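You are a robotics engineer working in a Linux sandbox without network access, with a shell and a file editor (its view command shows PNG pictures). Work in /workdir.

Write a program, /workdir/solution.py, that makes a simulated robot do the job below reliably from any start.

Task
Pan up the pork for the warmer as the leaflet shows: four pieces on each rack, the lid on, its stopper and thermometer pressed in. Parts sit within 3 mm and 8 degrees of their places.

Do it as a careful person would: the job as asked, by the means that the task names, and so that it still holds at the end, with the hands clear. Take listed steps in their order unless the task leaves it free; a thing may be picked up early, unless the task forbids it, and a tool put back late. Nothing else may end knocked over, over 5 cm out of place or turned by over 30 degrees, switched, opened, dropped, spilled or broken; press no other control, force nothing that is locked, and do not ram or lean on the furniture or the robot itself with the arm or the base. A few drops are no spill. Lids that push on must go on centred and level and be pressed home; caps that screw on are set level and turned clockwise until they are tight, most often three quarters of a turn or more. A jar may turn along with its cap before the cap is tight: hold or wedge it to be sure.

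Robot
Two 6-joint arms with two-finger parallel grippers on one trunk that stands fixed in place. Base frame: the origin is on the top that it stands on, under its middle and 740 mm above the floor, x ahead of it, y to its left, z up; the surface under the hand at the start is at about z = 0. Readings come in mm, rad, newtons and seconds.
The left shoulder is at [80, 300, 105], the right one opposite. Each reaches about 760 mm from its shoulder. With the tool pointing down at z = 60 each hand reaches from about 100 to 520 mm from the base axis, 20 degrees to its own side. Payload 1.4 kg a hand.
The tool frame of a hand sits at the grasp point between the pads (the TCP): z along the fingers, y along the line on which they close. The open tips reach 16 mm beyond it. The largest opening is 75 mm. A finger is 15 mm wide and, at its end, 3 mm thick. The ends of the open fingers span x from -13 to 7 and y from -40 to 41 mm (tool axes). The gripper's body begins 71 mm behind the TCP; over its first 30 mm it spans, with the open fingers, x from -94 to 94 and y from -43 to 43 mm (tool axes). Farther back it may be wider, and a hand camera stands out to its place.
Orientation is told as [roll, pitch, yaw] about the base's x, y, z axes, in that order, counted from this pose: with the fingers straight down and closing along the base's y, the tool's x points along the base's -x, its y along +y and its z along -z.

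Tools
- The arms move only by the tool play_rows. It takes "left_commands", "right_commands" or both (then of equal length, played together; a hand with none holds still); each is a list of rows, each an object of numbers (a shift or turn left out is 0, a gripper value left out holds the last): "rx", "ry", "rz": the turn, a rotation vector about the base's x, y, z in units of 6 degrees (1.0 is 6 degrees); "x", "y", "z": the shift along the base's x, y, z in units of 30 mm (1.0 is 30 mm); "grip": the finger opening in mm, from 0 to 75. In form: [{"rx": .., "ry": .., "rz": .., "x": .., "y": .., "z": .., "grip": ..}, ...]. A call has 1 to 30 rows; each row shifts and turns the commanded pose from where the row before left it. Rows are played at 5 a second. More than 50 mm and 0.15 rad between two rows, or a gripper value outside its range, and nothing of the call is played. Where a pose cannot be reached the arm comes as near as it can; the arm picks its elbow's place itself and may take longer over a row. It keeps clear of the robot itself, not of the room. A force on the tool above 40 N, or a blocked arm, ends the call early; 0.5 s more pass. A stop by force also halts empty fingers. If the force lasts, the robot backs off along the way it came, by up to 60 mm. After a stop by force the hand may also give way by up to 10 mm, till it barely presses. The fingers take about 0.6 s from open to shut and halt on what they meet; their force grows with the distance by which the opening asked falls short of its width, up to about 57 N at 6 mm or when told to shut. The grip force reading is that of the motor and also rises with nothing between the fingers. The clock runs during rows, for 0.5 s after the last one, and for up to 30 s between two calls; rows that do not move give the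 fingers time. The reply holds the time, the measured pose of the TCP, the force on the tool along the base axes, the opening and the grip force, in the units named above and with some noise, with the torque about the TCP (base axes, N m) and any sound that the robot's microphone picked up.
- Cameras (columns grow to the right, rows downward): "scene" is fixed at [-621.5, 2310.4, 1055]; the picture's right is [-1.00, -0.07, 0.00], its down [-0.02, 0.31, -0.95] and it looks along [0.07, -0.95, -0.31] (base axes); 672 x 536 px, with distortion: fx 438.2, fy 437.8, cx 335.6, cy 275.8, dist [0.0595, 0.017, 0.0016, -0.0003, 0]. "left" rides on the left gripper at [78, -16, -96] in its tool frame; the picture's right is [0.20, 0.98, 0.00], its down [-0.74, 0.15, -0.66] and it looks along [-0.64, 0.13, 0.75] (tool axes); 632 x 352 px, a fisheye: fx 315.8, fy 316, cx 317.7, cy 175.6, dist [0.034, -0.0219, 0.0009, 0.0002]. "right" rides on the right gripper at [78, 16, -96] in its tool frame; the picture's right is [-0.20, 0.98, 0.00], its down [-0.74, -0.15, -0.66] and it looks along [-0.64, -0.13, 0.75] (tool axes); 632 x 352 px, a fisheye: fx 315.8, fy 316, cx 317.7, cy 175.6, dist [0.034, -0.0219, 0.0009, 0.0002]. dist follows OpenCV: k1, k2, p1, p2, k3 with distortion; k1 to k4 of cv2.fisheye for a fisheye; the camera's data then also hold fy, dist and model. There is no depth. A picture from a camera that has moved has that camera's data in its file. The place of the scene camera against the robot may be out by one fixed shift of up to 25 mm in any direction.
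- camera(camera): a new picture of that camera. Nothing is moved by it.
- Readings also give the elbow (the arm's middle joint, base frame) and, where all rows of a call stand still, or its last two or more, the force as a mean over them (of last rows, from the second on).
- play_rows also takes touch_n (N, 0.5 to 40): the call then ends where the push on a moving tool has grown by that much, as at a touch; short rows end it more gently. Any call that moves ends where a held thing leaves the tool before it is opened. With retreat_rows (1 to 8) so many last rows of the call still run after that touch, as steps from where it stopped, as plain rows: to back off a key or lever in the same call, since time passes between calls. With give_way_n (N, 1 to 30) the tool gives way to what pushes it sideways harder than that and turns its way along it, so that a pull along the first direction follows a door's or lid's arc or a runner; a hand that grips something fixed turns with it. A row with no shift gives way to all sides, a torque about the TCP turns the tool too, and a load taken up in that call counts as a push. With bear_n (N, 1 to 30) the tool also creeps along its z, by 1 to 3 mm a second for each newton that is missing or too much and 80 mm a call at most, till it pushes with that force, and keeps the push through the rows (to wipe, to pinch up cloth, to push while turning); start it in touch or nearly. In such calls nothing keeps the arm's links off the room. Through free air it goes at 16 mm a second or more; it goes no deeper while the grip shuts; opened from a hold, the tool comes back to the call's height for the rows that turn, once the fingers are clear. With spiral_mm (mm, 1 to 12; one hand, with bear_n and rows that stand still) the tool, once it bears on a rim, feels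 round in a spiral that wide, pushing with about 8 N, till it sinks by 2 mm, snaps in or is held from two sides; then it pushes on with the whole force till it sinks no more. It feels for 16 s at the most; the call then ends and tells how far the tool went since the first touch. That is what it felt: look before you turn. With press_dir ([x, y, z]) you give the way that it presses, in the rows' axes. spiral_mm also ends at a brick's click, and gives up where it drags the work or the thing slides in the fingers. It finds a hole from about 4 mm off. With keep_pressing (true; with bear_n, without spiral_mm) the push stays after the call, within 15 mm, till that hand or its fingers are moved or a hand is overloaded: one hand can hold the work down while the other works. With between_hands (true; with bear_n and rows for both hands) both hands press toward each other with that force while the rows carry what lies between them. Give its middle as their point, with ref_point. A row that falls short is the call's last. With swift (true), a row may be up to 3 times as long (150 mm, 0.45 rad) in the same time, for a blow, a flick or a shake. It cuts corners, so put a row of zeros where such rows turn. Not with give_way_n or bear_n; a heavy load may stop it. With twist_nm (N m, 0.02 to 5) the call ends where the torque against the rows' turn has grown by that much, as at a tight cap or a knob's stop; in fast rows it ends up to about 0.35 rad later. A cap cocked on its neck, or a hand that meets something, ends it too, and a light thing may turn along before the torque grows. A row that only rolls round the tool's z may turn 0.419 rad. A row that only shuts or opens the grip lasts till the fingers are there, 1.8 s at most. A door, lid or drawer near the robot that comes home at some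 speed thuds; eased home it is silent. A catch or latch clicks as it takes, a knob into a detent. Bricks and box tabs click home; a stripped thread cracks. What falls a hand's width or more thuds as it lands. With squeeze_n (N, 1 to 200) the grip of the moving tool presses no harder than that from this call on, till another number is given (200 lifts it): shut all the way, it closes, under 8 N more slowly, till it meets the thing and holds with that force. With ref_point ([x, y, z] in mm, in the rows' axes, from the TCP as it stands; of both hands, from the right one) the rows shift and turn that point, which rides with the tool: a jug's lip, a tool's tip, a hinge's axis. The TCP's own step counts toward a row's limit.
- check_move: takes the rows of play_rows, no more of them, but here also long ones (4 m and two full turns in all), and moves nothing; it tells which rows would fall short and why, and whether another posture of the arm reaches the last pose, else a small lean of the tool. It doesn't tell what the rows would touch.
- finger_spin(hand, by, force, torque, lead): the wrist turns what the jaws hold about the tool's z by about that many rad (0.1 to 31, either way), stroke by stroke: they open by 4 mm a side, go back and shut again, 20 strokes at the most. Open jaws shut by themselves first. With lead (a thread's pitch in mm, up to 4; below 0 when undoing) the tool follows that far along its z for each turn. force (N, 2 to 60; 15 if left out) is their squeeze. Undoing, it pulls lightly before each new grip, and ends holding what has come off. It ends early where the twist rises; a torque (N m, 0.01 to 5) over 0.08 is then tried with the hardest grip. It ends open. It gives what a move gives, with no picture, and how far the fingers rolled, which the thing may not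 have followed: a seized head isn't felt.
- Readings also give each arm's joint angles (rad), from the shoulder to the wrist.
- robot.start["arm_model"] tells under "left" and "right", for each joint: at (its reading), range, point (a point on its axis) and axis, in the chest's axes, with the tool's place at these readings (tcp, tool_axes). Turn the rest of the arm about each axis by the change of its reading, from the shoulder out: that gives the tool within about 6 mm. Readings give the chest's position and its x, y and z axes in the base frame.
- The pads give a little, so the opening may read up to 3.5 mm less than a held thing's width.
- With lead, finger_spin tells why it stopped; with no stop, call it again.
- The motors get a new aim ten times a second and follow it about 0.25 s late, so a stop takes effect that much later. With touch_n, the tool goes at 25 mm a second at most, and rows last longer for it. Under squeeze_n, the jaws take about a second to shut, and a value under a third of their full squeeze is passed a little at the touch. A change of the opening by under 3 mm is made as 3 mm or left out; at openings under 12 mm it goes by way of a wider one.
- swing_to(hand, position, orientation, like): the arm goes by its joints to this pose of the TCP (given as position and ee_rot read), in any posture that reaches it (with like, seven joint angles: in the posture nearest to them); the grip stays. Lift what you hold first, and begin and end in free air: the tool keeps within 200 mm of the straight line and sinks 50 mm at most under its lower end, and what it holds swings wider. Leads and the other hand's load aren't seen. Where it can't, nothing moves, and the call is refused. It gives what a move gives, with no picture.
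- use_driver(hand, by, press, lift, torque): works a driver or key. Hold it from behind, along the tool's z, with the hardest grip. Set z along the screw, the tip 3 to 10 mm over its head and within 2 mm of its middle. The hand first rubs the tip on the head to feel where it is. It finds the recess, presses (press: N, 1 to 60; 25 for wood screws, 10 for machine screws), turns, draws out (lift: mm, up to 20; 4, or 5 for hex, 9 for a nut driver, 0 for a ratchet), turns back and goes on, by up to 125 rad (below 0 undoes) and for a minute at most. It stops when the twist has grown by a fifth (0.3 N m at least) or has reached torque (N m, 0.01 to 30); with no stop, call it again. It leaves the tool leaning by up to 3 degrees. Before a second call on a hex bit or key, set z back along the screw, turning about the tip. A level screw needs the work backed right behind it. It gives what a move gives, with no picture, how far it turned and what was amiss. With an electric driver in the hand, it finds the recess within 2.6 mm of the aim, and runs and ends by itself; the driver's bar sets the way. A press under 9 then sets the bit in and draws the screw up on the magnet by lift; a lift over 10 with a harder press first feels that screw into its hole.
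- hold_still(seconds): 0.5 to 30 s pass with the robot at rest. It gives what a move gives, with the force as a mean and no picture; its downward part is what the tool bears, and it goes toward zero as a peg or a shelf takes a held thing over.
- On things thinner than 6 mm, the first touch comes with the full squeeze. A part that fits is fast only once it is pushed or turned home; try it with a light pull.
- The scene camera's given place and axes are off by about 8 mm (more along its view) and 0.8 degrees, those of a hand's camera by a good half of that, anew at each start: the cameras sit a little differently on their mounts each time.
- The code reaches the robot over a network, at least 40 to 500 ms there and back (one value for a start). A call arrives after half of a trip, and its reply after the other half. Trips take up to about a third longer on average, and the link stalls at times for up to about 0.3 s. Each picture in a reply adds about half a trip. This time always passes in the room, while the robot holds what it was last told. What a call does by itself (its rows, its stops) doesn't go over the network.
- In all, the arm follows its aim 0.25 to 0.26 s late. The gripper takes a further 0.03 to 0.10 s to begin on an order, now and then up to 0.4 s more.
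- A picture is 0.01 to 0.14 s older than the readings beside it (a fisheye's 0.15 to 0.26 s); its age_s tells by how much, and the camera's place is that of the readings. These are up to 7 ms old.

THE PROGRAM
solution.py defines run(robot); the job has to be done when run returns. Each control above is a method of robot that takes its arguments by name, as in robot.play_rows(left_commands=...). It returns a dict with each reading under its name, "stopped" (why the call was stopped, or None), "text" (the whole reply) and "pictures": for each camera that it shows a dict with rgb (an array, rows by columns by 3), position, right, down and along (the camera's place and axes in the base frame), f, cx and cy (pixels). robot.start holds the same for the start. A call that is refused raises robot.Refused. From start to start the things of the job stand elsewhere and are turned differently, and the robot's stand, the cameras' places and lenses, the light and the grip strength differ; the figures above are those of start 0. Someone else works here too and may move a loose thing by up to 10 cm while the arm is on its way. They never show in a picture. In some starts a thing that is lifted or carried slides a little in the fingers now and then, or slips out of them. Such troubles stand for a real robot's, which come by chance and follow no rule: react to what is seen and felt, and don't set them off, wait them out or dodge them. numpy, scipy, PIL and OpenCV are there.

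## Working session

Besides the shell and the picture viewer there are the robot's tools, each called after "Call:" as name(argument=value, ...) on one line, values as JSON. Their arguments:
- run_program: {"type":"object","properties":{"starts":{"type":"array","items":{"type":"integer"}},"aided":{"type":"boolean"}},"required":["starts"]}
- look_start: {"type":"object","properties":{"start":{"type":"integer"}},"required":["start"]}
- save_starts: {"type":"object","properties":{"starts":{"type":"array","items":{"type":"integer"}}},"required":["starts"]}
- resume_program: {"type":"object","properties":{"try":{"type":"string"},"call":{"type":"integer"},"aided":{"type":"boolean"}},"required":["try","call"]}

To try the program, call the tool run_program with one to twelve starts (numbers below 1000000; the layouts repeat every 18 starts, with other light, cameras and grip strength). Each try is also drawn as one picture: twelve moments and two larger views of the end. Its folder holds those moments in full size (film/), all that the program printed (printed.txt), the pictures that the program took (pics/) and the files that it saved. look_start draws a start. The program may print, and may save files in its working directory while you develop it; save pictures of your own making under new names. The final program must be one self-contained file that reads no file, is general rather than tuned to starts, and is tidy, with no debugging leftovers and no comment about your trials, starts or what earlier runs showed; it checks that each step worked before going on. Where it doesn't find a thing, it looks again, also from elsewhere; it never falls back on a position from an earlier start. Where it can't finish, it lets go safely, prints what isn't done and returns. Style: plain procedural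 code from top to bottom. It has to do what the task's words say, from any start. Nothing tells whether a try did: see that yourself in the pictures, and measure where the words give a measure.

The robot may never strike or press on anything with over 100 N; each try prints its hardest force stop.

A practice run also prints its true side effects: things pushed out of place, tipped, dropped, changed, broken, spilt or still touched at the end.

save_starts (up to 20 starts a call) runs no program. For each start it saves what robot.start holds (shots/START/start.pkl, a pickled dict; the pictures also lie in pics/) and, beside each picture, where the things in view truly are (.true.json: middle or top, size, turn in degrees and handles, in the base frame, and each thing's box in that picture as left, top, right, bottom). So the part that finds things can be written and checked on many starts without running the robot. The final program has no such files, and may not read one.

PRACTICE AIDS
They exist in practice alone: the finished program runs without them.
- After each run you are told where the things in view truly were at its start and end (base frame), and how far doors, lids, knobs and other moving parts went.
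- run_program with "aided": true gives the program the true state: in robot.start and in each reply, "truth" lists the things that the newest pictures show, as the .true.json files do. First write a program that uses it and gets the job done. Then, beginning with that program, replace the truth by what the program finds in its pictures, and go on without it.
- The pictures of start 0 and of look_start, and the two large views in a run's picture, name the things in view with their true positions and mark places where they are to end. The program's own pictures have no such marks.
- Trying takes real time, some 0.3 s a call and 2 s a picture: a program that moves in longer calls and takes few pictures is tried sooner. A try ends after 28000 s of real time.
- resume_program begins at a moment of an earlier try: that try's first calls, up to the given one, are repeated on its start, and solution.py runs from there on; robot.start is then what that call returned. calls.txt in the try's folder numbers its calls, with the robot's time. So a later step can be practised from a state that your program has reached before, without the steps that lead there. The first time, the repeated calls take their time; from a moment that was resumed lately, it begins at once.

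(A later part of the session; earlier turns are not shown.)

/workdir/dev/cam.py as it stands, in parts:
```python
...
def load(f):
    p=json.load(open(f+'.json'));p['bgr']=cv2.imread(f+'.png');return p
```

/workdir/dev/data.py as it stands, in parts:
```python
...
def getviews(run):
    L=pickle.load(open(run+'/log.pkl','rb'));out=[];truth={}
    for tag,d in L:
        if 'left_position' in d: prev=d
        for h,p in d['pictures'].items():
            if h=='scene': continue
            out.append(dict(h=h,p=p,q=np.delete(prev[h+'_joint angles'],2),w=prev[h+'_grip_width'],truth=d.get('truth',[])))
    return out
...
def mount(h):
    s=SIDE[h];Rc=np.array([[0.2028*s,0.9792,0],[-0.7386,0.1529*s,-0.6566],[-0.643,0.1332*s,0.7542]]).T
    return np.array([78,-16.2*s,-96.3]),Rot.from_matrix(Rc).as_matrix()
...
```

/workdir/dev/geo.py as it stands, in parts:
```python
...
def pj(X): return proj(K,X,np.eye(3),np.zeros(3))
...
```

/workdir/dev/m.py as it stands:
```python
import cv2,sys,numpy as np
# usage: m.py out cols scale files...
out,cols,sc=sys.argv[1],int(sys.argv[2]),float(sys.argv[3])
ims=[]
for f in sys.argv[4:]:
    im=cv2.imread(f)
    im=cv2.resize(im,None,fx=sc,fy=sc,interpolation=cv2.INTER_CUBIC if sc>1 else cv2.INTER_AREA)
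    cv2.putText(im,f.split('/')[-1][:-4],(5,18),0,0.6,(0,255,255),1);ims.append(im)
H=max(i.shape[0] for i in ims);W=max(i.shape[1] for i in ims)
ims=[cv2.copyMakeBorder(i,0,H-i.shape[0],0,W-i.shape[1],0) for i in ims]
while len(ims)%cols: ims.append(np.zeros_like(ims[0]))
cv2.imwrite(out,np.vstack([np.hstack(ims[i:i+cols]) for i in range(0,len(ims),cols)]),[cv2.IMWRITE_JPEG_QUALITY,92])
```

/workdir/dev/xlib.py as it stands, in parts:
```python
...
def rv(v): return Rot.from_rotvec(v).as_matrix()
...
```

View /workdir/v/lay0.png

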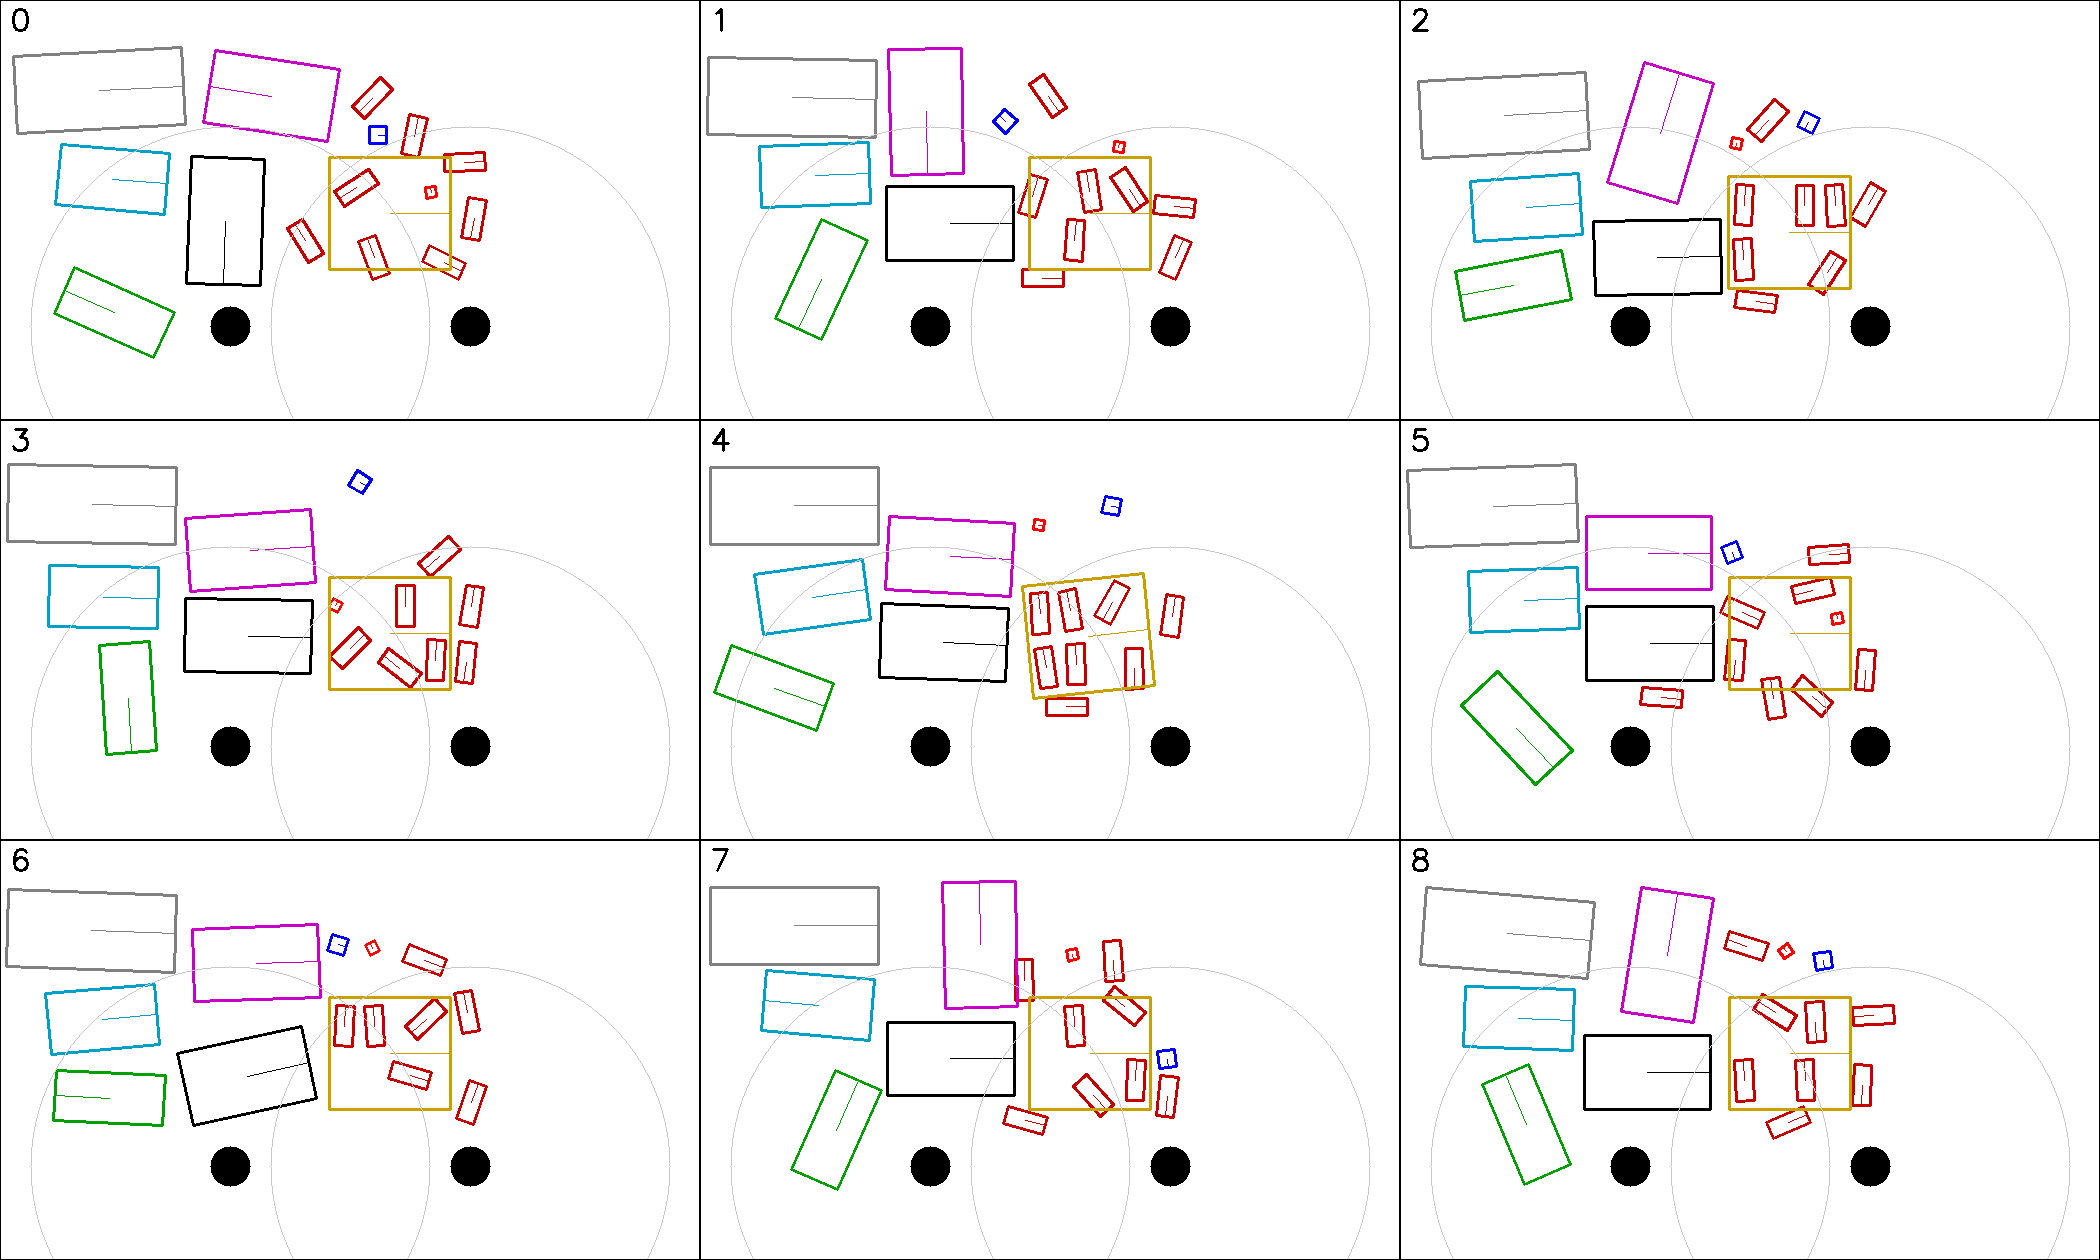

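View /workdir/v/lay1.png

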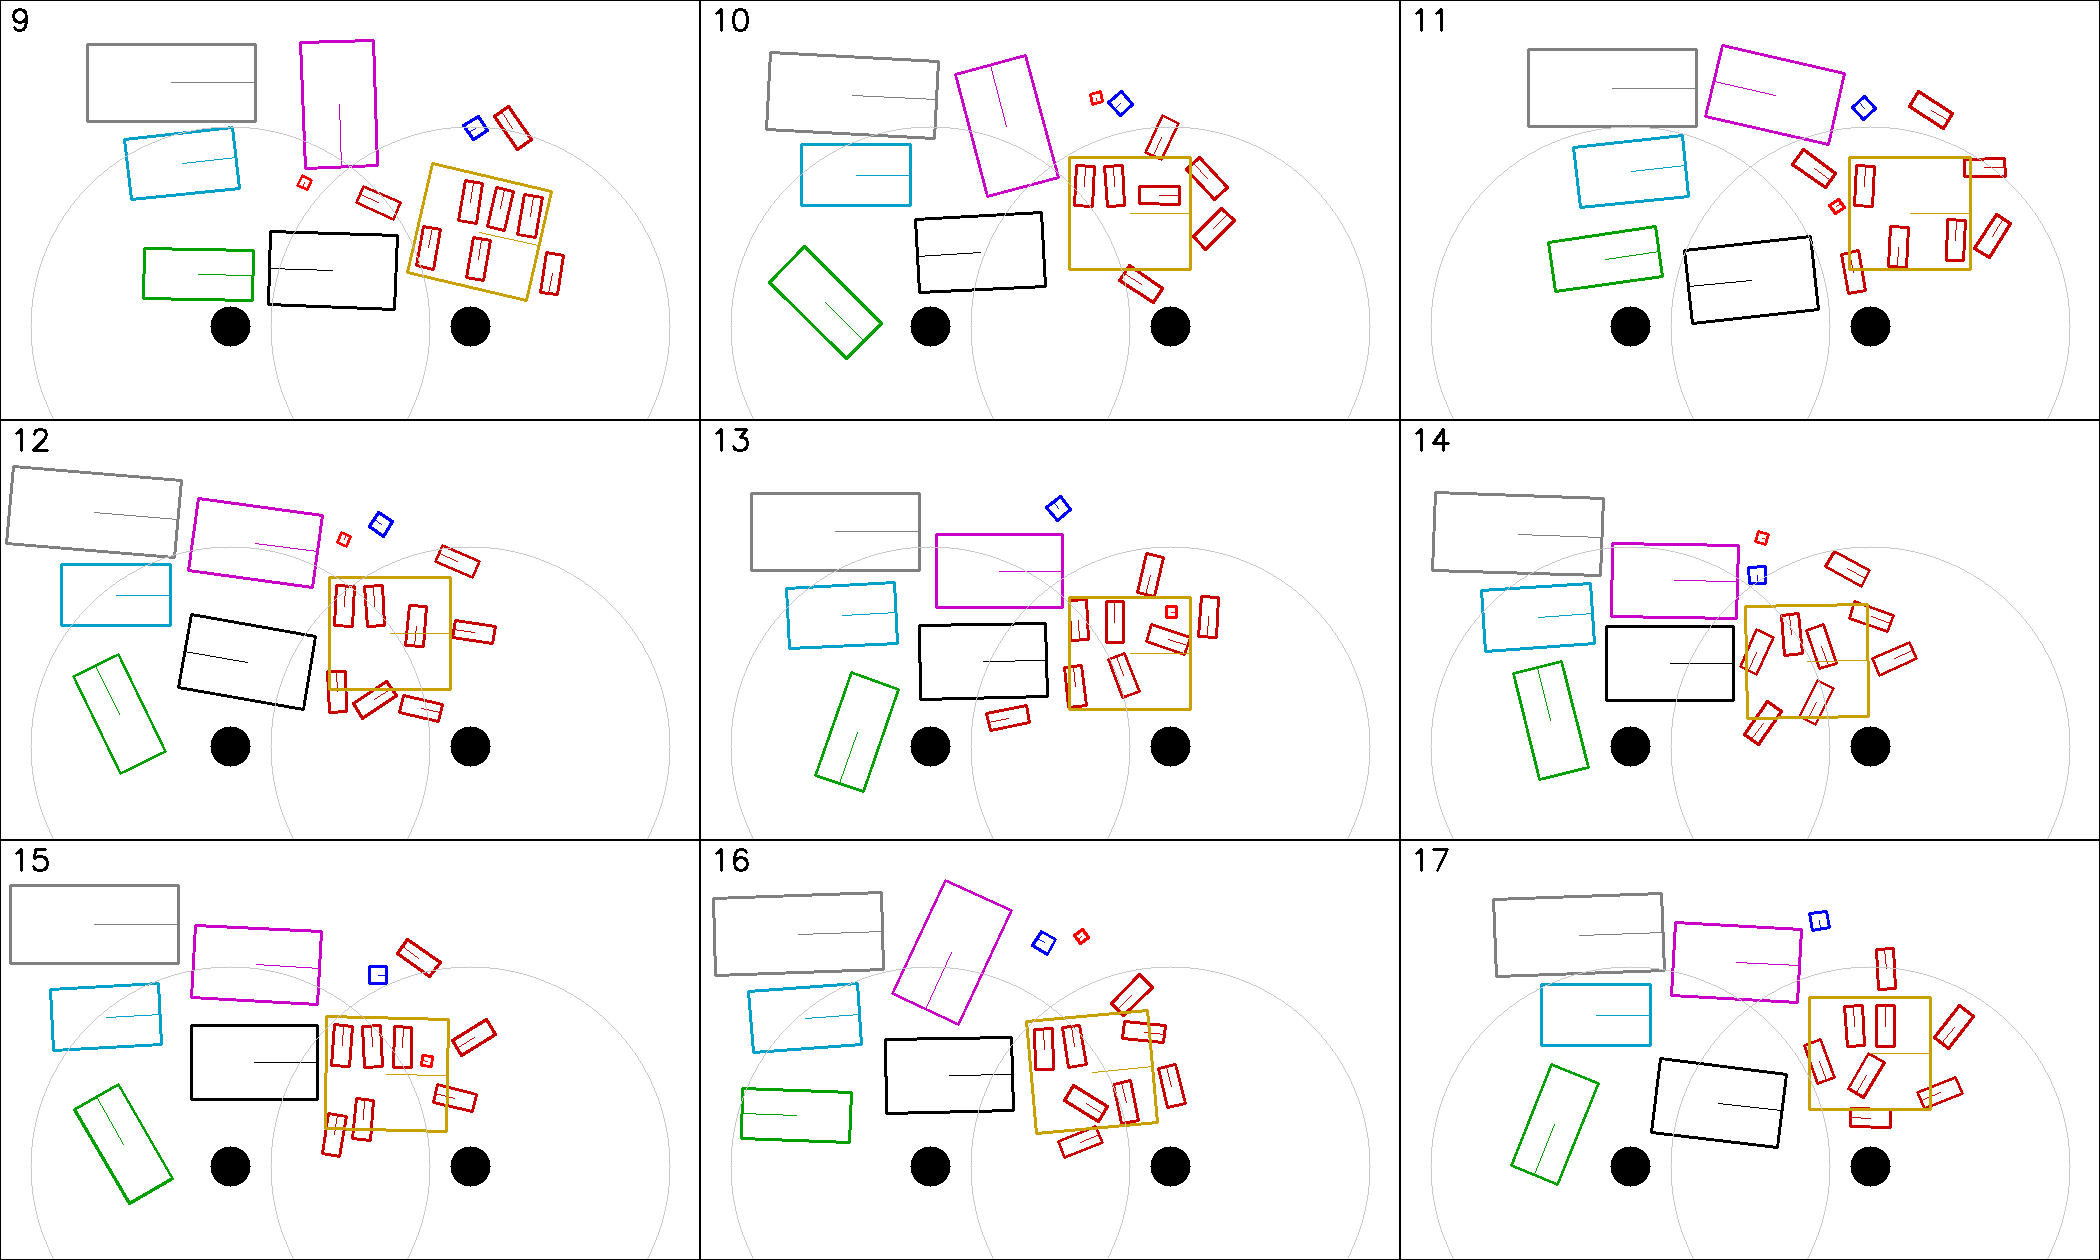

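```bash
cd /workdir; cat dev/lfit.py; python3 dev/m.py v/a.jpg 2 1.4 start0/pics/000_left.png start0/pics/000_right.png; ls runs/005_start4 | head -20; ls runs/005_start4/pics | wc -l
```

```text
import sys;sys.path.insert(0,'dev')
from lcal import *
V,T=pickle.load(open('dev/lcal2.pkl','rb'))
sc=420/429.;c0=np.array([(32+1748)/8-U0,(143+1367)/8-V0,0])
def chain(h,q):
    s=SIDE[h];out=[]
    R=rv([0,0,-s*q[0]]);p=np.array([60,300*s,105.]);out.append((p,np.array([0,0,-s])));p=p+R@[20,0,0]
    y=R[:,1];out.append((p,y));R=R@rv([0,q[1],0]);p=p+R@[0,0,264]
    out.append((p,y));R=R@rv([0,q[2],0]);p=p+R@[-60,0,245]
    out.append((p,y));R=R@rv([0,q[3],0]);p=p+R@[0,0,74]
    out.append((p,-s*R[:,0]));R=R@rv([-s*(q[4]-np.pi/2),0,0])
    out.append((p,-s*R[:,2]));R=R@rv([0,0,-s*q[5]])
    return out,p+R@[44,0,166.3],R
def torques(h,q):
    J,p,R=chain(h,q)
    M=[(1,(J[1][0]+J[2][0])/2,1.47),(2,(J[2][0]+J[3][0])/2,0.98),(3,(J[3][0]+J[4][0])/2,0.46),(4,J[4][0]+R[:,2]*10,0.35),(5,J[4][0]+R@[3,0,80],0.6)]
    return np.array([sum(np.cross(c-J[i][0],[0,0,-9.81e-3*m])@J[i][1] for k,c,m in M if k>=i) for i in range(6)])
pc,Rc=camtool('left')
for run in('runs/004_start4','runs/004_start11'):
    U=[v for v in V if v['run']==run and v.get('n',0)>40]
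    for v in U:
        F=v['F'];v['Rl']=F[1].T@v['R'];v['tl']=(F[1].T@(v['t']-F[0])-c0)*sc
        v['q6']=np.delete(v['q'],2);v['tau']=torques('left',v['q6']);v['dir']=np.sign(np.delete(v['q']-v['qprev'],2))
        v['pt'],v['Rt']=fk('left',v['q6'])
    print('cam nominal',np.mean([v['Rt'].T@(v['t0']-v['pt']) for v in U],0),np.std([v['Rt'].T@(v['t0']-v['pt']) for v in U],0),np.degrees(np.mean([Rot.from_matrix(v['Rt'].T@v['R0']@Rc.T).as_rotvec() for v in U],0)))
    c=U[0]['F'][0];a=np.radians(62);up=np.array([np.cos(a),0,np.sin(a)]);ex=np.array([0,-1.,0]);FR=np.stack([ex,-up,np.cross(ex,-up)],1);Ft=np.array([c[0]-96.5+70.5,c[1],132.5])
    names=dict(off=6,cam=6,leaf=6,grav=6,back=6,sgn=6,gain=6,tcp=3)
    def model(P,v):
        q=v['q6']+np.radians(P['off']+P['grav']*v['tau']+P['back']*v['dir']+P['sgn']*np.tanh(v['tau']/0.05)+P['gain']*(v['q6']-[0,.45,1.35,1.35,1.57,0]))
        p,R=fk('left',q);return p,R
    def fit(use,show=False):
        def unpack(x):
            P={k:np.zeros(n) for k,n in names.items()};i=0
            for k in use: P[k]=x[i:i+names[k]];i+=names[k]
            return P
        def res(x,raw=False):
            P=unpack(x);out=[]
            Rl=rv(np.radians(P['leaf'][:3]))@FR;tl=Ft+P['leaf'][3:]
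            for v in U:
                p,R=model(P,v);Rn=v['Rt'].T@v['R0'];tn=v['Rt'].T@(v['t0']-v['pt'])
                Rm=R@rv(np.radians(P['cam'][:3]))@Rn;tm=p+R@(tn+P['cam'][3:])
                out.append(np.r_[np.degrees(Rot.from_matrix(Rl@v['Rl']@Rm.T).as_rotvec()),(Rl@v['tl']+tl-tm)/5])
            return np.array(out) if raw else np.r_[np.ravel(out),x*0.01,P['leaf'][:3]*1,P['leaf'][3:]*0.2]
        r=least_squares(res,np.zeros(sum(names[k] for k in use)),loss='soft_l1',f_scale=.3);E=res(r.x,True)
        print(use,'rms',np.sqrt((E**2).mean(0))*[1,1,1,5,5,5])
        if show:
            for k in use: print('   ',k,unpack(r.x)[k])
        return unpack(r.x),E
    print(run,len(U),'tau std',np.std([v['tau'] for v in U],0))
    fit(['leaf'],1);fit(['leaf','cam'],1);fit(['leaf','cam','off'],1);P,E=fit(['leaf','cam','off','grav'],1);fit(['leaf','cam','off','grav','back'],1);P,E=fit(['leaf','cam','off','grav','sgn'],1);fit(['leaf','cam','off','grav','gain'],1)
calls.txt
film
film.png
log.pkl
pics
printed.txt
solution.py
194
```

View /workdir/v/a.jpg

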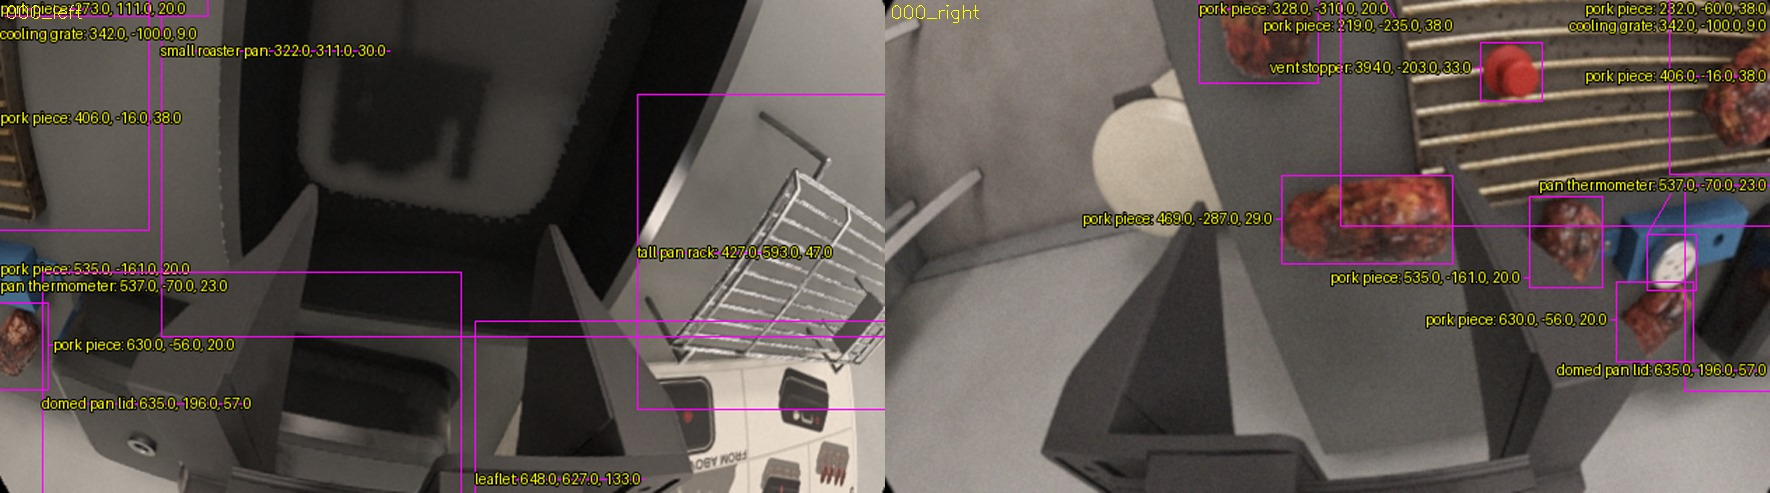

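```bash
cd /workdir; ls runs/005_start4/pics/*right.png | tr '\n' ' '; python3 dev/m.py v/b.jpg 4 0.75 $(ls runs/005_start4/pics/*right.png | head -28)
```

```text
runs/005_start4/pics/000_right.png runs/005_start4/pics/247_right.png runs/005_start4/pics/250_right.png runs/005_start4/pics/253_right.png runs/005_start4/pics/256_right.png runs/005_start4/pics/259_right.png runs/005_start4/pics/263_right.png runs/005_start4/pics/266_right.png runs/005_start4/pics/269_right.png runs/005_start4/pics/272_right.png runs/005_start4/pics/276_right.png runs/005_start4/pics/279_right.png runs/005_start4/pics/282_right.png runs/005_start4/pics/285_right.png runs/005_start4/pics/288_right.png runs/005_start4/pics/292_right.png runs/005_start4/pics/295_right.png runs/005_start4/pics/298_right.png runs/005_start4/pics/301_right.png runs/005_start4/pics/304_right.png runs/005_start4/pics/307_right.png runs/005_start4/pics/311_right.png runs/005_start4/pics/314_right.png runs/005_start4/pics/317_right.png runs/005_start4/pics/320_right.png runs/005_start4/pics/323_right.png runs/005_start4/pics/327_right.png runs/005_start4/pics/330_right.png runs/005_start4/pics/333_right.png runs/005_start4/pics/336_right.png runs/005_start4/pics/339_right.png runs/005_start4/pics/342_right.png runs/005_start4/pics/345_right.png runs/005_start4/pics/347_right.png runs/005_start4/pics/349_right.png runs/005_start4/pics/351_right.png runs/005_start4/pics/353_right.png runs/005_start4/pics/355_right.png 
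```

View /workdir/v/b.jpg

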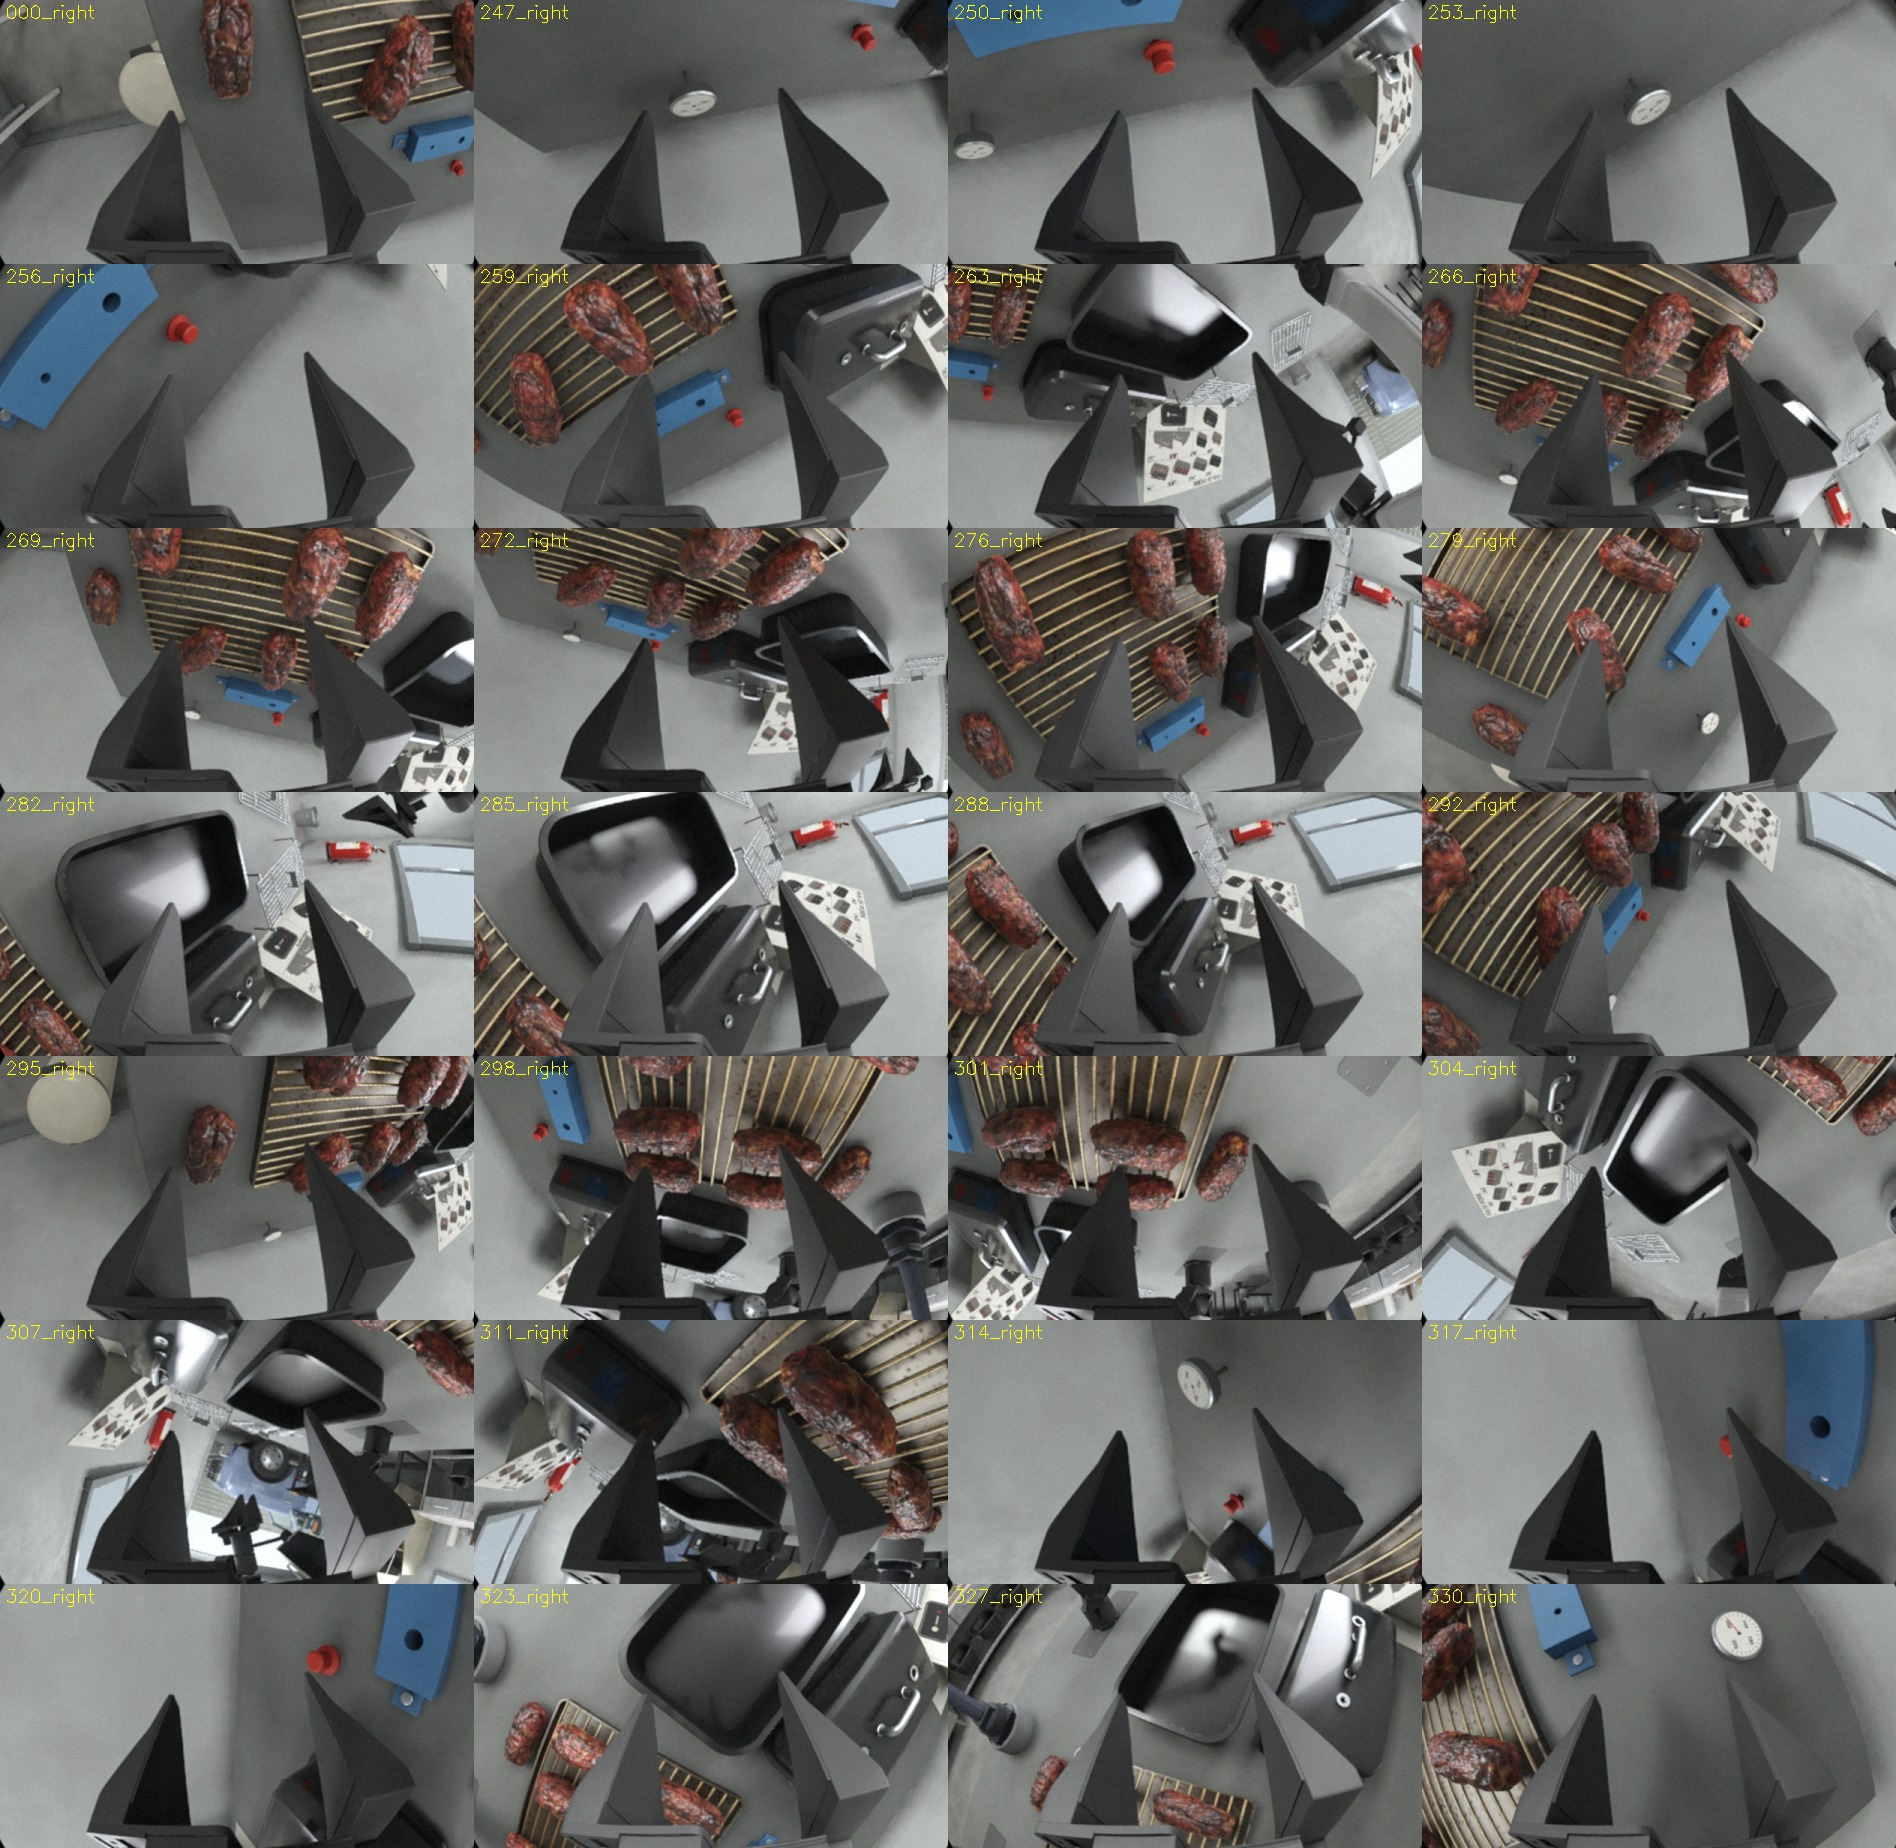

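```bash
cd /workdir; cat > dev/f1.py <<'E'
from geo import *
V=getviews('runs/005_start4')
for h in('left','right'):
    U=[v for v in V if v['h']==h][-7:]
    print([v['w'] for v in U])
U=[v for v in V if v['h']=='left'][-7:]
ims=[]
for v in (U[0],U[2],U[4],U[6]):
    im=(255*(v['p']['rgb'][...,::-1]/255)**.6).astype(np.uint8)[92:352,40:560]
    im=cv2.resize(im,None,fx=2,fy=2,interpolation=cv2.INTER_CUBIC)
    for x in range(40,560,20):
        cv2.line(im,((x-40)*2,0),((x-40)*2,6),(0,255,255));cv2.putText(im,str(x),((x-40)*2-12,18),0,.35,(0,0,255))
    for y in range(100,352,20):
        cv2.line(im,(0,(y-92)*2),(6,(y-92)*2),(0,255,255));cv2.putText(im,str(y),(8,(y-92)*2+4),0,.35,(0,0,255))
    ims.append(im)
cv2.imwrite('v/a.jpg',np.vstack([np.hstack(ims[:2]),np.hstack(ims[2:])]),[1,93])
E
python3 dev/f1.py
```

```text
[75.0, 60.0, 44.0, 25.0, 12.0, 6.0, 0.0]
[75.0, 60.0, 44.0, 25.0, 12.0, 6.0, 0.0]
```

View /workdir/v/a.jpg

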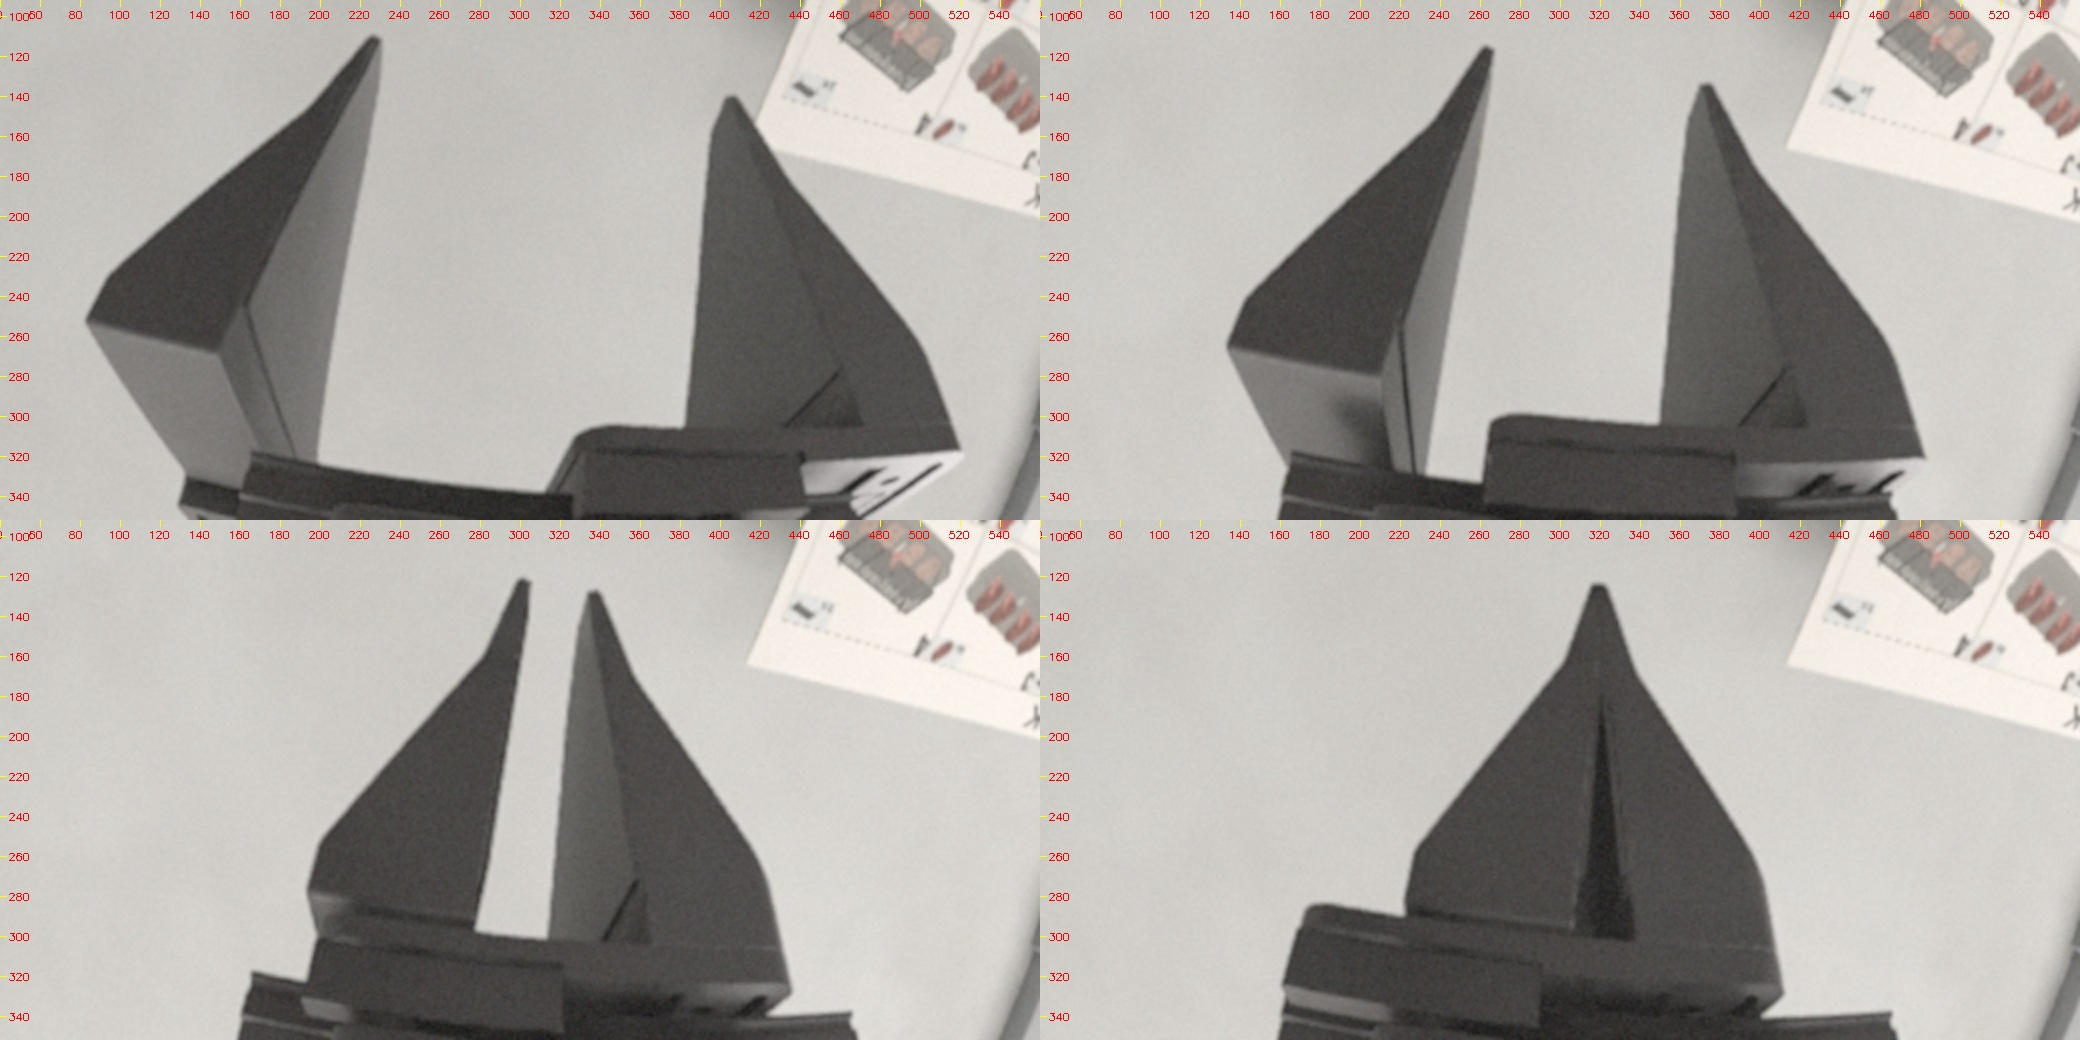

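```bash
cd /workdir; cat > dev/f2.py <<'E'
from geo import *
x,Gx,cams,O=pickle.load(open('dev/ba.pkl','rb'));print(x[:24])
pc,Rc=mount('left');Rc=rv(np.radians(x[6:9]))@Rc;pc=pc+x[9:12]
def px(a,b): return np.array([(a%1040+.5)/2-.5+40,(b%520+.5)/2-.5+92])
P={'tipA':[(75,376,37),(44,1488,47),(12,523,579),(0,1596,585)],'tipB':[(75,731,97),(44,1707,85),(12,594,591),(0,1603,585)],
'kneeA':[(75,308,108),(44,1437,124),(12,484,655),(0,1565,660)],'kneeB':[(75,792,183),(44,1757,172),(12,635,678),(0,1635,668)],
'shA':[(75,110,273),(44,1246,298),(12,321,842),(0,1415,852)],'shB':[(75,922,343),(44,1885,341),(12,760,865),(0,1760,870)],
'boA':[(75,86,320),(44,1227,346),(12,307,890),(0,1405,898)],'boB':[(75,962,450),(44,1925,458),(12,791,992),(0,1783,993)],
'biA':[(75,219,352),(44,1379,376)],'lineA':[(75,246,306),(44,1401,322)],'lineB':[(75,840,370),(44,1787,366),(12,637,880)],'ikB':[(75,712,133),(44,1688,120),(12,578,628)]}
for k,L in P.items():
    s=-1 if k[-1]=='A' else 1
    r=least_squares(lambda X:np.concatenate([pj((X+[0,s*w/2,0]-pc)@Rc)-px(a,b) for w,a,b in L]),[0,0,-20.])
    print(k,r.x,np.abs(r.fun).max().round(2))
E
python3 dev/f2.py
```

```text
[-0.56  0.59 -0.35 -1.55 -2.44  1.49  0.06  0.06 -0.04 -4.17  1.13 -1.91  0.    0.03  0.05  0.47  0.56  0.46  0.02 -1.22  0.06 -4.86  3.97 -0.83]
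tipA [ 5.99 -1.54 13.97] 1.16
tipB [ 6.73  0.6  13.28] 0.78
kneeA [  6.57  -7.04 -13.68] 1.85
kneeB [  8.81   5.59 -15.66] 1.74
shA [  6.49 -24.41 -55.05] 1.96
shB [  5.59  23.02 -49.51] 5.11
boA [  6.56 -24.41 -62.32] 2.16
boB [  7.34  22.17 -69.97] 2.79
biA [  5.16  -5.27 -61.56] 0.02
lineA [  4.86  -4.17 -53.5 ] 1.26
lineB [  6.93   3.51 -54.68] 0.69
ikB [-3.67 -0.16 13.81] 0.39
```

```bash
cd /workdir; df -h . | tail -1; du -sh runs; cat runs/005_start4/calls.txt | head -12; cat runs/005_start4/pics/250_right.json; echo; python3 - <<'E'
import json
for s in range(18):
    th=json.load(open(f'shots/{s}/pics/000_scene.true.json'))['things']
    print(s,[(t['centre'][2],t['tilt']) for t in th if t['name']=='pork piece'],[(t['name'][:8],t['centre'],t['tilt']) for t in th if t['name'] in('vent stopper','pan thermometer')])
E
```

```text
/dev/vda        252G  1.8G   80G   3% /
236M	runs
1 1.1 s swing_to
2 2.5 s swing_to
3 10.1 s swing_to
4 11.4 s hold_still
5 11.7 s camera
6 13.3 s swing_to
7 14.7 s hold_still
8 15.1 s camera
9 16.5 s swing_to
10 17.8 s hold_still
11 18.1 s camera
12 19.6 s swing_to
{"position": [449.8, -43.3, 128.6], "right": [-0.356, 0.8547, 0.3777], "down": [0.2693, -0.2932, 0.9173], "along": [0.8948, 0.4283, -0.1258], "f": 315.8, "cx": 317.7, "cy": 175.6, "fy": 316.0, "dist": [0.034, -0.0219, 0.0009, 0.0002], "model": "fisheye", "age_s": 0.242}
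0 [(20.0, 0), (38.0, 0), (20.0, 0), (38.0, 0), (20.0, 0), (29.0, 14), (38.0, 0), (20.0, 0)] [('vent sto', [394.0, -203.0, 33.0], 0), ('pan ther', [537.0, -70.0, 23.0], 0)]
1 [(20.0, 0), (38.0, 0), (38.0, 0), (22.0, 124), (38.0, 0), (20.0, 0), (38.0, 0), (20.0, 0)] [('vent sto', [507.0, -172.0, 15.0], 0), ('pan ther', [572.0, 112.0, 19.0], 0)]
2 [(38.0, 0), (20.0, 0), (20.0, 0), (38.0, 0), (38.0, 0), (20.0, 0), (38.0, 0), (38.0, 0)] [('vent sto', [516.0, 34.0, 15.0], 0), ('pan ther', [569.0, -146.0, 19.0], 0)]
3 [(38.0, 0), (38.0, 0), (20.0, 0), (38.0, 0), (20.0, 0), (38.0, 0), (20.0, 0)] [('vent sto', [411.0, 36.0, 33.0], 0), ('pan ther', [719.0, -25.0, 19.0], 0)]
4 [(38.0, 0), (38.0, 0), (20.0, 0), (38.0, 0), (38.0, 0), (38.0, 0), (38.0, 0), (20.0, 0)] [('vent sto', [612.0, 28.0, 15.0], 0), ('pan ther', [660.0, -154.0, 19.0], 0)]
5 [(20.0, 0), (30.0, 14), (29.0, 18), (20.0, 0), (38.0, 0), (38.0, 0), (38.0, 0), (20.0, 0)] [('vent sto', [379.0, -218.0, 33.0], 0), ('pan ther', [544.0, 45.0, 19.0], 0)]
6 [(38.0, 0), (20.0, 0), (22.0, 124), (38.0, 0), (38.0, 0), (20.0, 0), (38.0, 0)] [('vent sto', [605.0, -57.0, 15.0], 0), ('pan ther', [613.0, 30.0, 19.0], 0)]
7 [(20.0, 0), (20.0, 0), (20.0, 0), (38.0, 0), (22.0, 88), (38.0, 0), (38.0, 0), (38.0, 0)] [('vent sto', [588.0, -56.0, 15.0], 0), ('pan ther', [327.0, -293.0, 19.0], 0)]
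8 [(38.0, 0), (20.0, 0), (38.0, 0), (20.0, 0), (20.0, 0), (38.0, 0), (20.0, 0), (38.0, 0)] [('vent sto', [597.0, -90.0, 15.0], 0), ('pan ther', [573.0, -183.0, 19.0], 0)]
9 [(38.0, 0), (38.0, 0), (20.0, 0), (22.0, 124), (20.0, 0), (38.0, 0), (38.0, 0), (38.0, 0)] [('vent sto', [418.0, 113.0, 15.0], 0), ('pan ther', [555.0, -314.0, 19.0], 0)]
10 [(20.0, 0), (20.0, 0), (24.0, 24), (38.0, 0), (38.0, 0), (38.0, 0), (20.0, 0)] [('vent sto', [630.0, -116.0, 15.0], 0), ('pan ther', [616.0, -177.0, 19.0], 0)]
11 [(20.0, 0), (32.0, 19), (20.0, 0), (38.0, 0), (38.0, 0), (38.0, 0), (20.0, 0), (29.0, 14)] [('vent sto', [359.0, -217.0, 15.0], 0), ('pan ther', [605.0, -285.0, 19.0], 0)]
12 [(33.0, 20), (27.0, 16), (22.0, 124), (22.0, 124), (38.0, 0), (38.0, 0), (38.0, 0), (20.0, 0)] [('vent sto', [576.0, 15.0, 15.0], 0), ('pan ther', [614.0, -78.0, 19.0], 0)]
13 [(38.0, 0), (20.0, 0), (38.0, 0), (38.0, 0), (38.0, 0), (20.0, 0), (20.0, 0), (38.0, 0)] [('vent sto', [395.0, -304.0, 33.0], 0), ('pan ther', [654.0, -22.0, 19.0], 0)]
14 [(31.0, 19), (20.0, 0), (20.0, 0), (38.0, 0), (38.0, 0), (38.0, 0), (38.0, 0), (35.0, 24)] [('vent sto', [580.0, -30.0, 15.0], 0), ('pan ther', [487.0, -18.0, 26.0], 0)]
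15 [(38.0, 0), (20.0, 0), (32.0, 19), (31.0, 17), (38.0, 0), (38.0, 0), (38.0, 0), (20.0, 0)] [('vent sto', [322.0, -193.0, 33.0], 0), ('pan ther', [537.0, -70.0, 23.0], 0)]
16 [(20.0, 0), (38.0, 0), (20.0, 0), (38.0, 0), (38.0, 0), (38.0, 0), (38.0, 0), (22.0, 88)] [('vent sto', [634.0, -79.0, 15.0], 0), ('pan ther', [618.0, 14.0, 19.0], 0)]
17 [(38.0, 0), (20.0, 0), (38.0, 0), (31.0, 17), (20.0, 0), (38.0, 0), (38.0, 0), (20.0, 0)] [('pan ther', [673.0, -174.0, 19.0], 0)]
```

```bash
cd /workdir; python3 dev/m.py v/a.jpg 4 0.72 $(for s in 0 1 2 3 5 6 7 8 9 10 12 13 14 15 16 17; do echo shots/$s/pics/000_left.png shots/$s/pics/000_right.png; done)
```

```text
(no output)
```

View /workdir/v/a.jpg

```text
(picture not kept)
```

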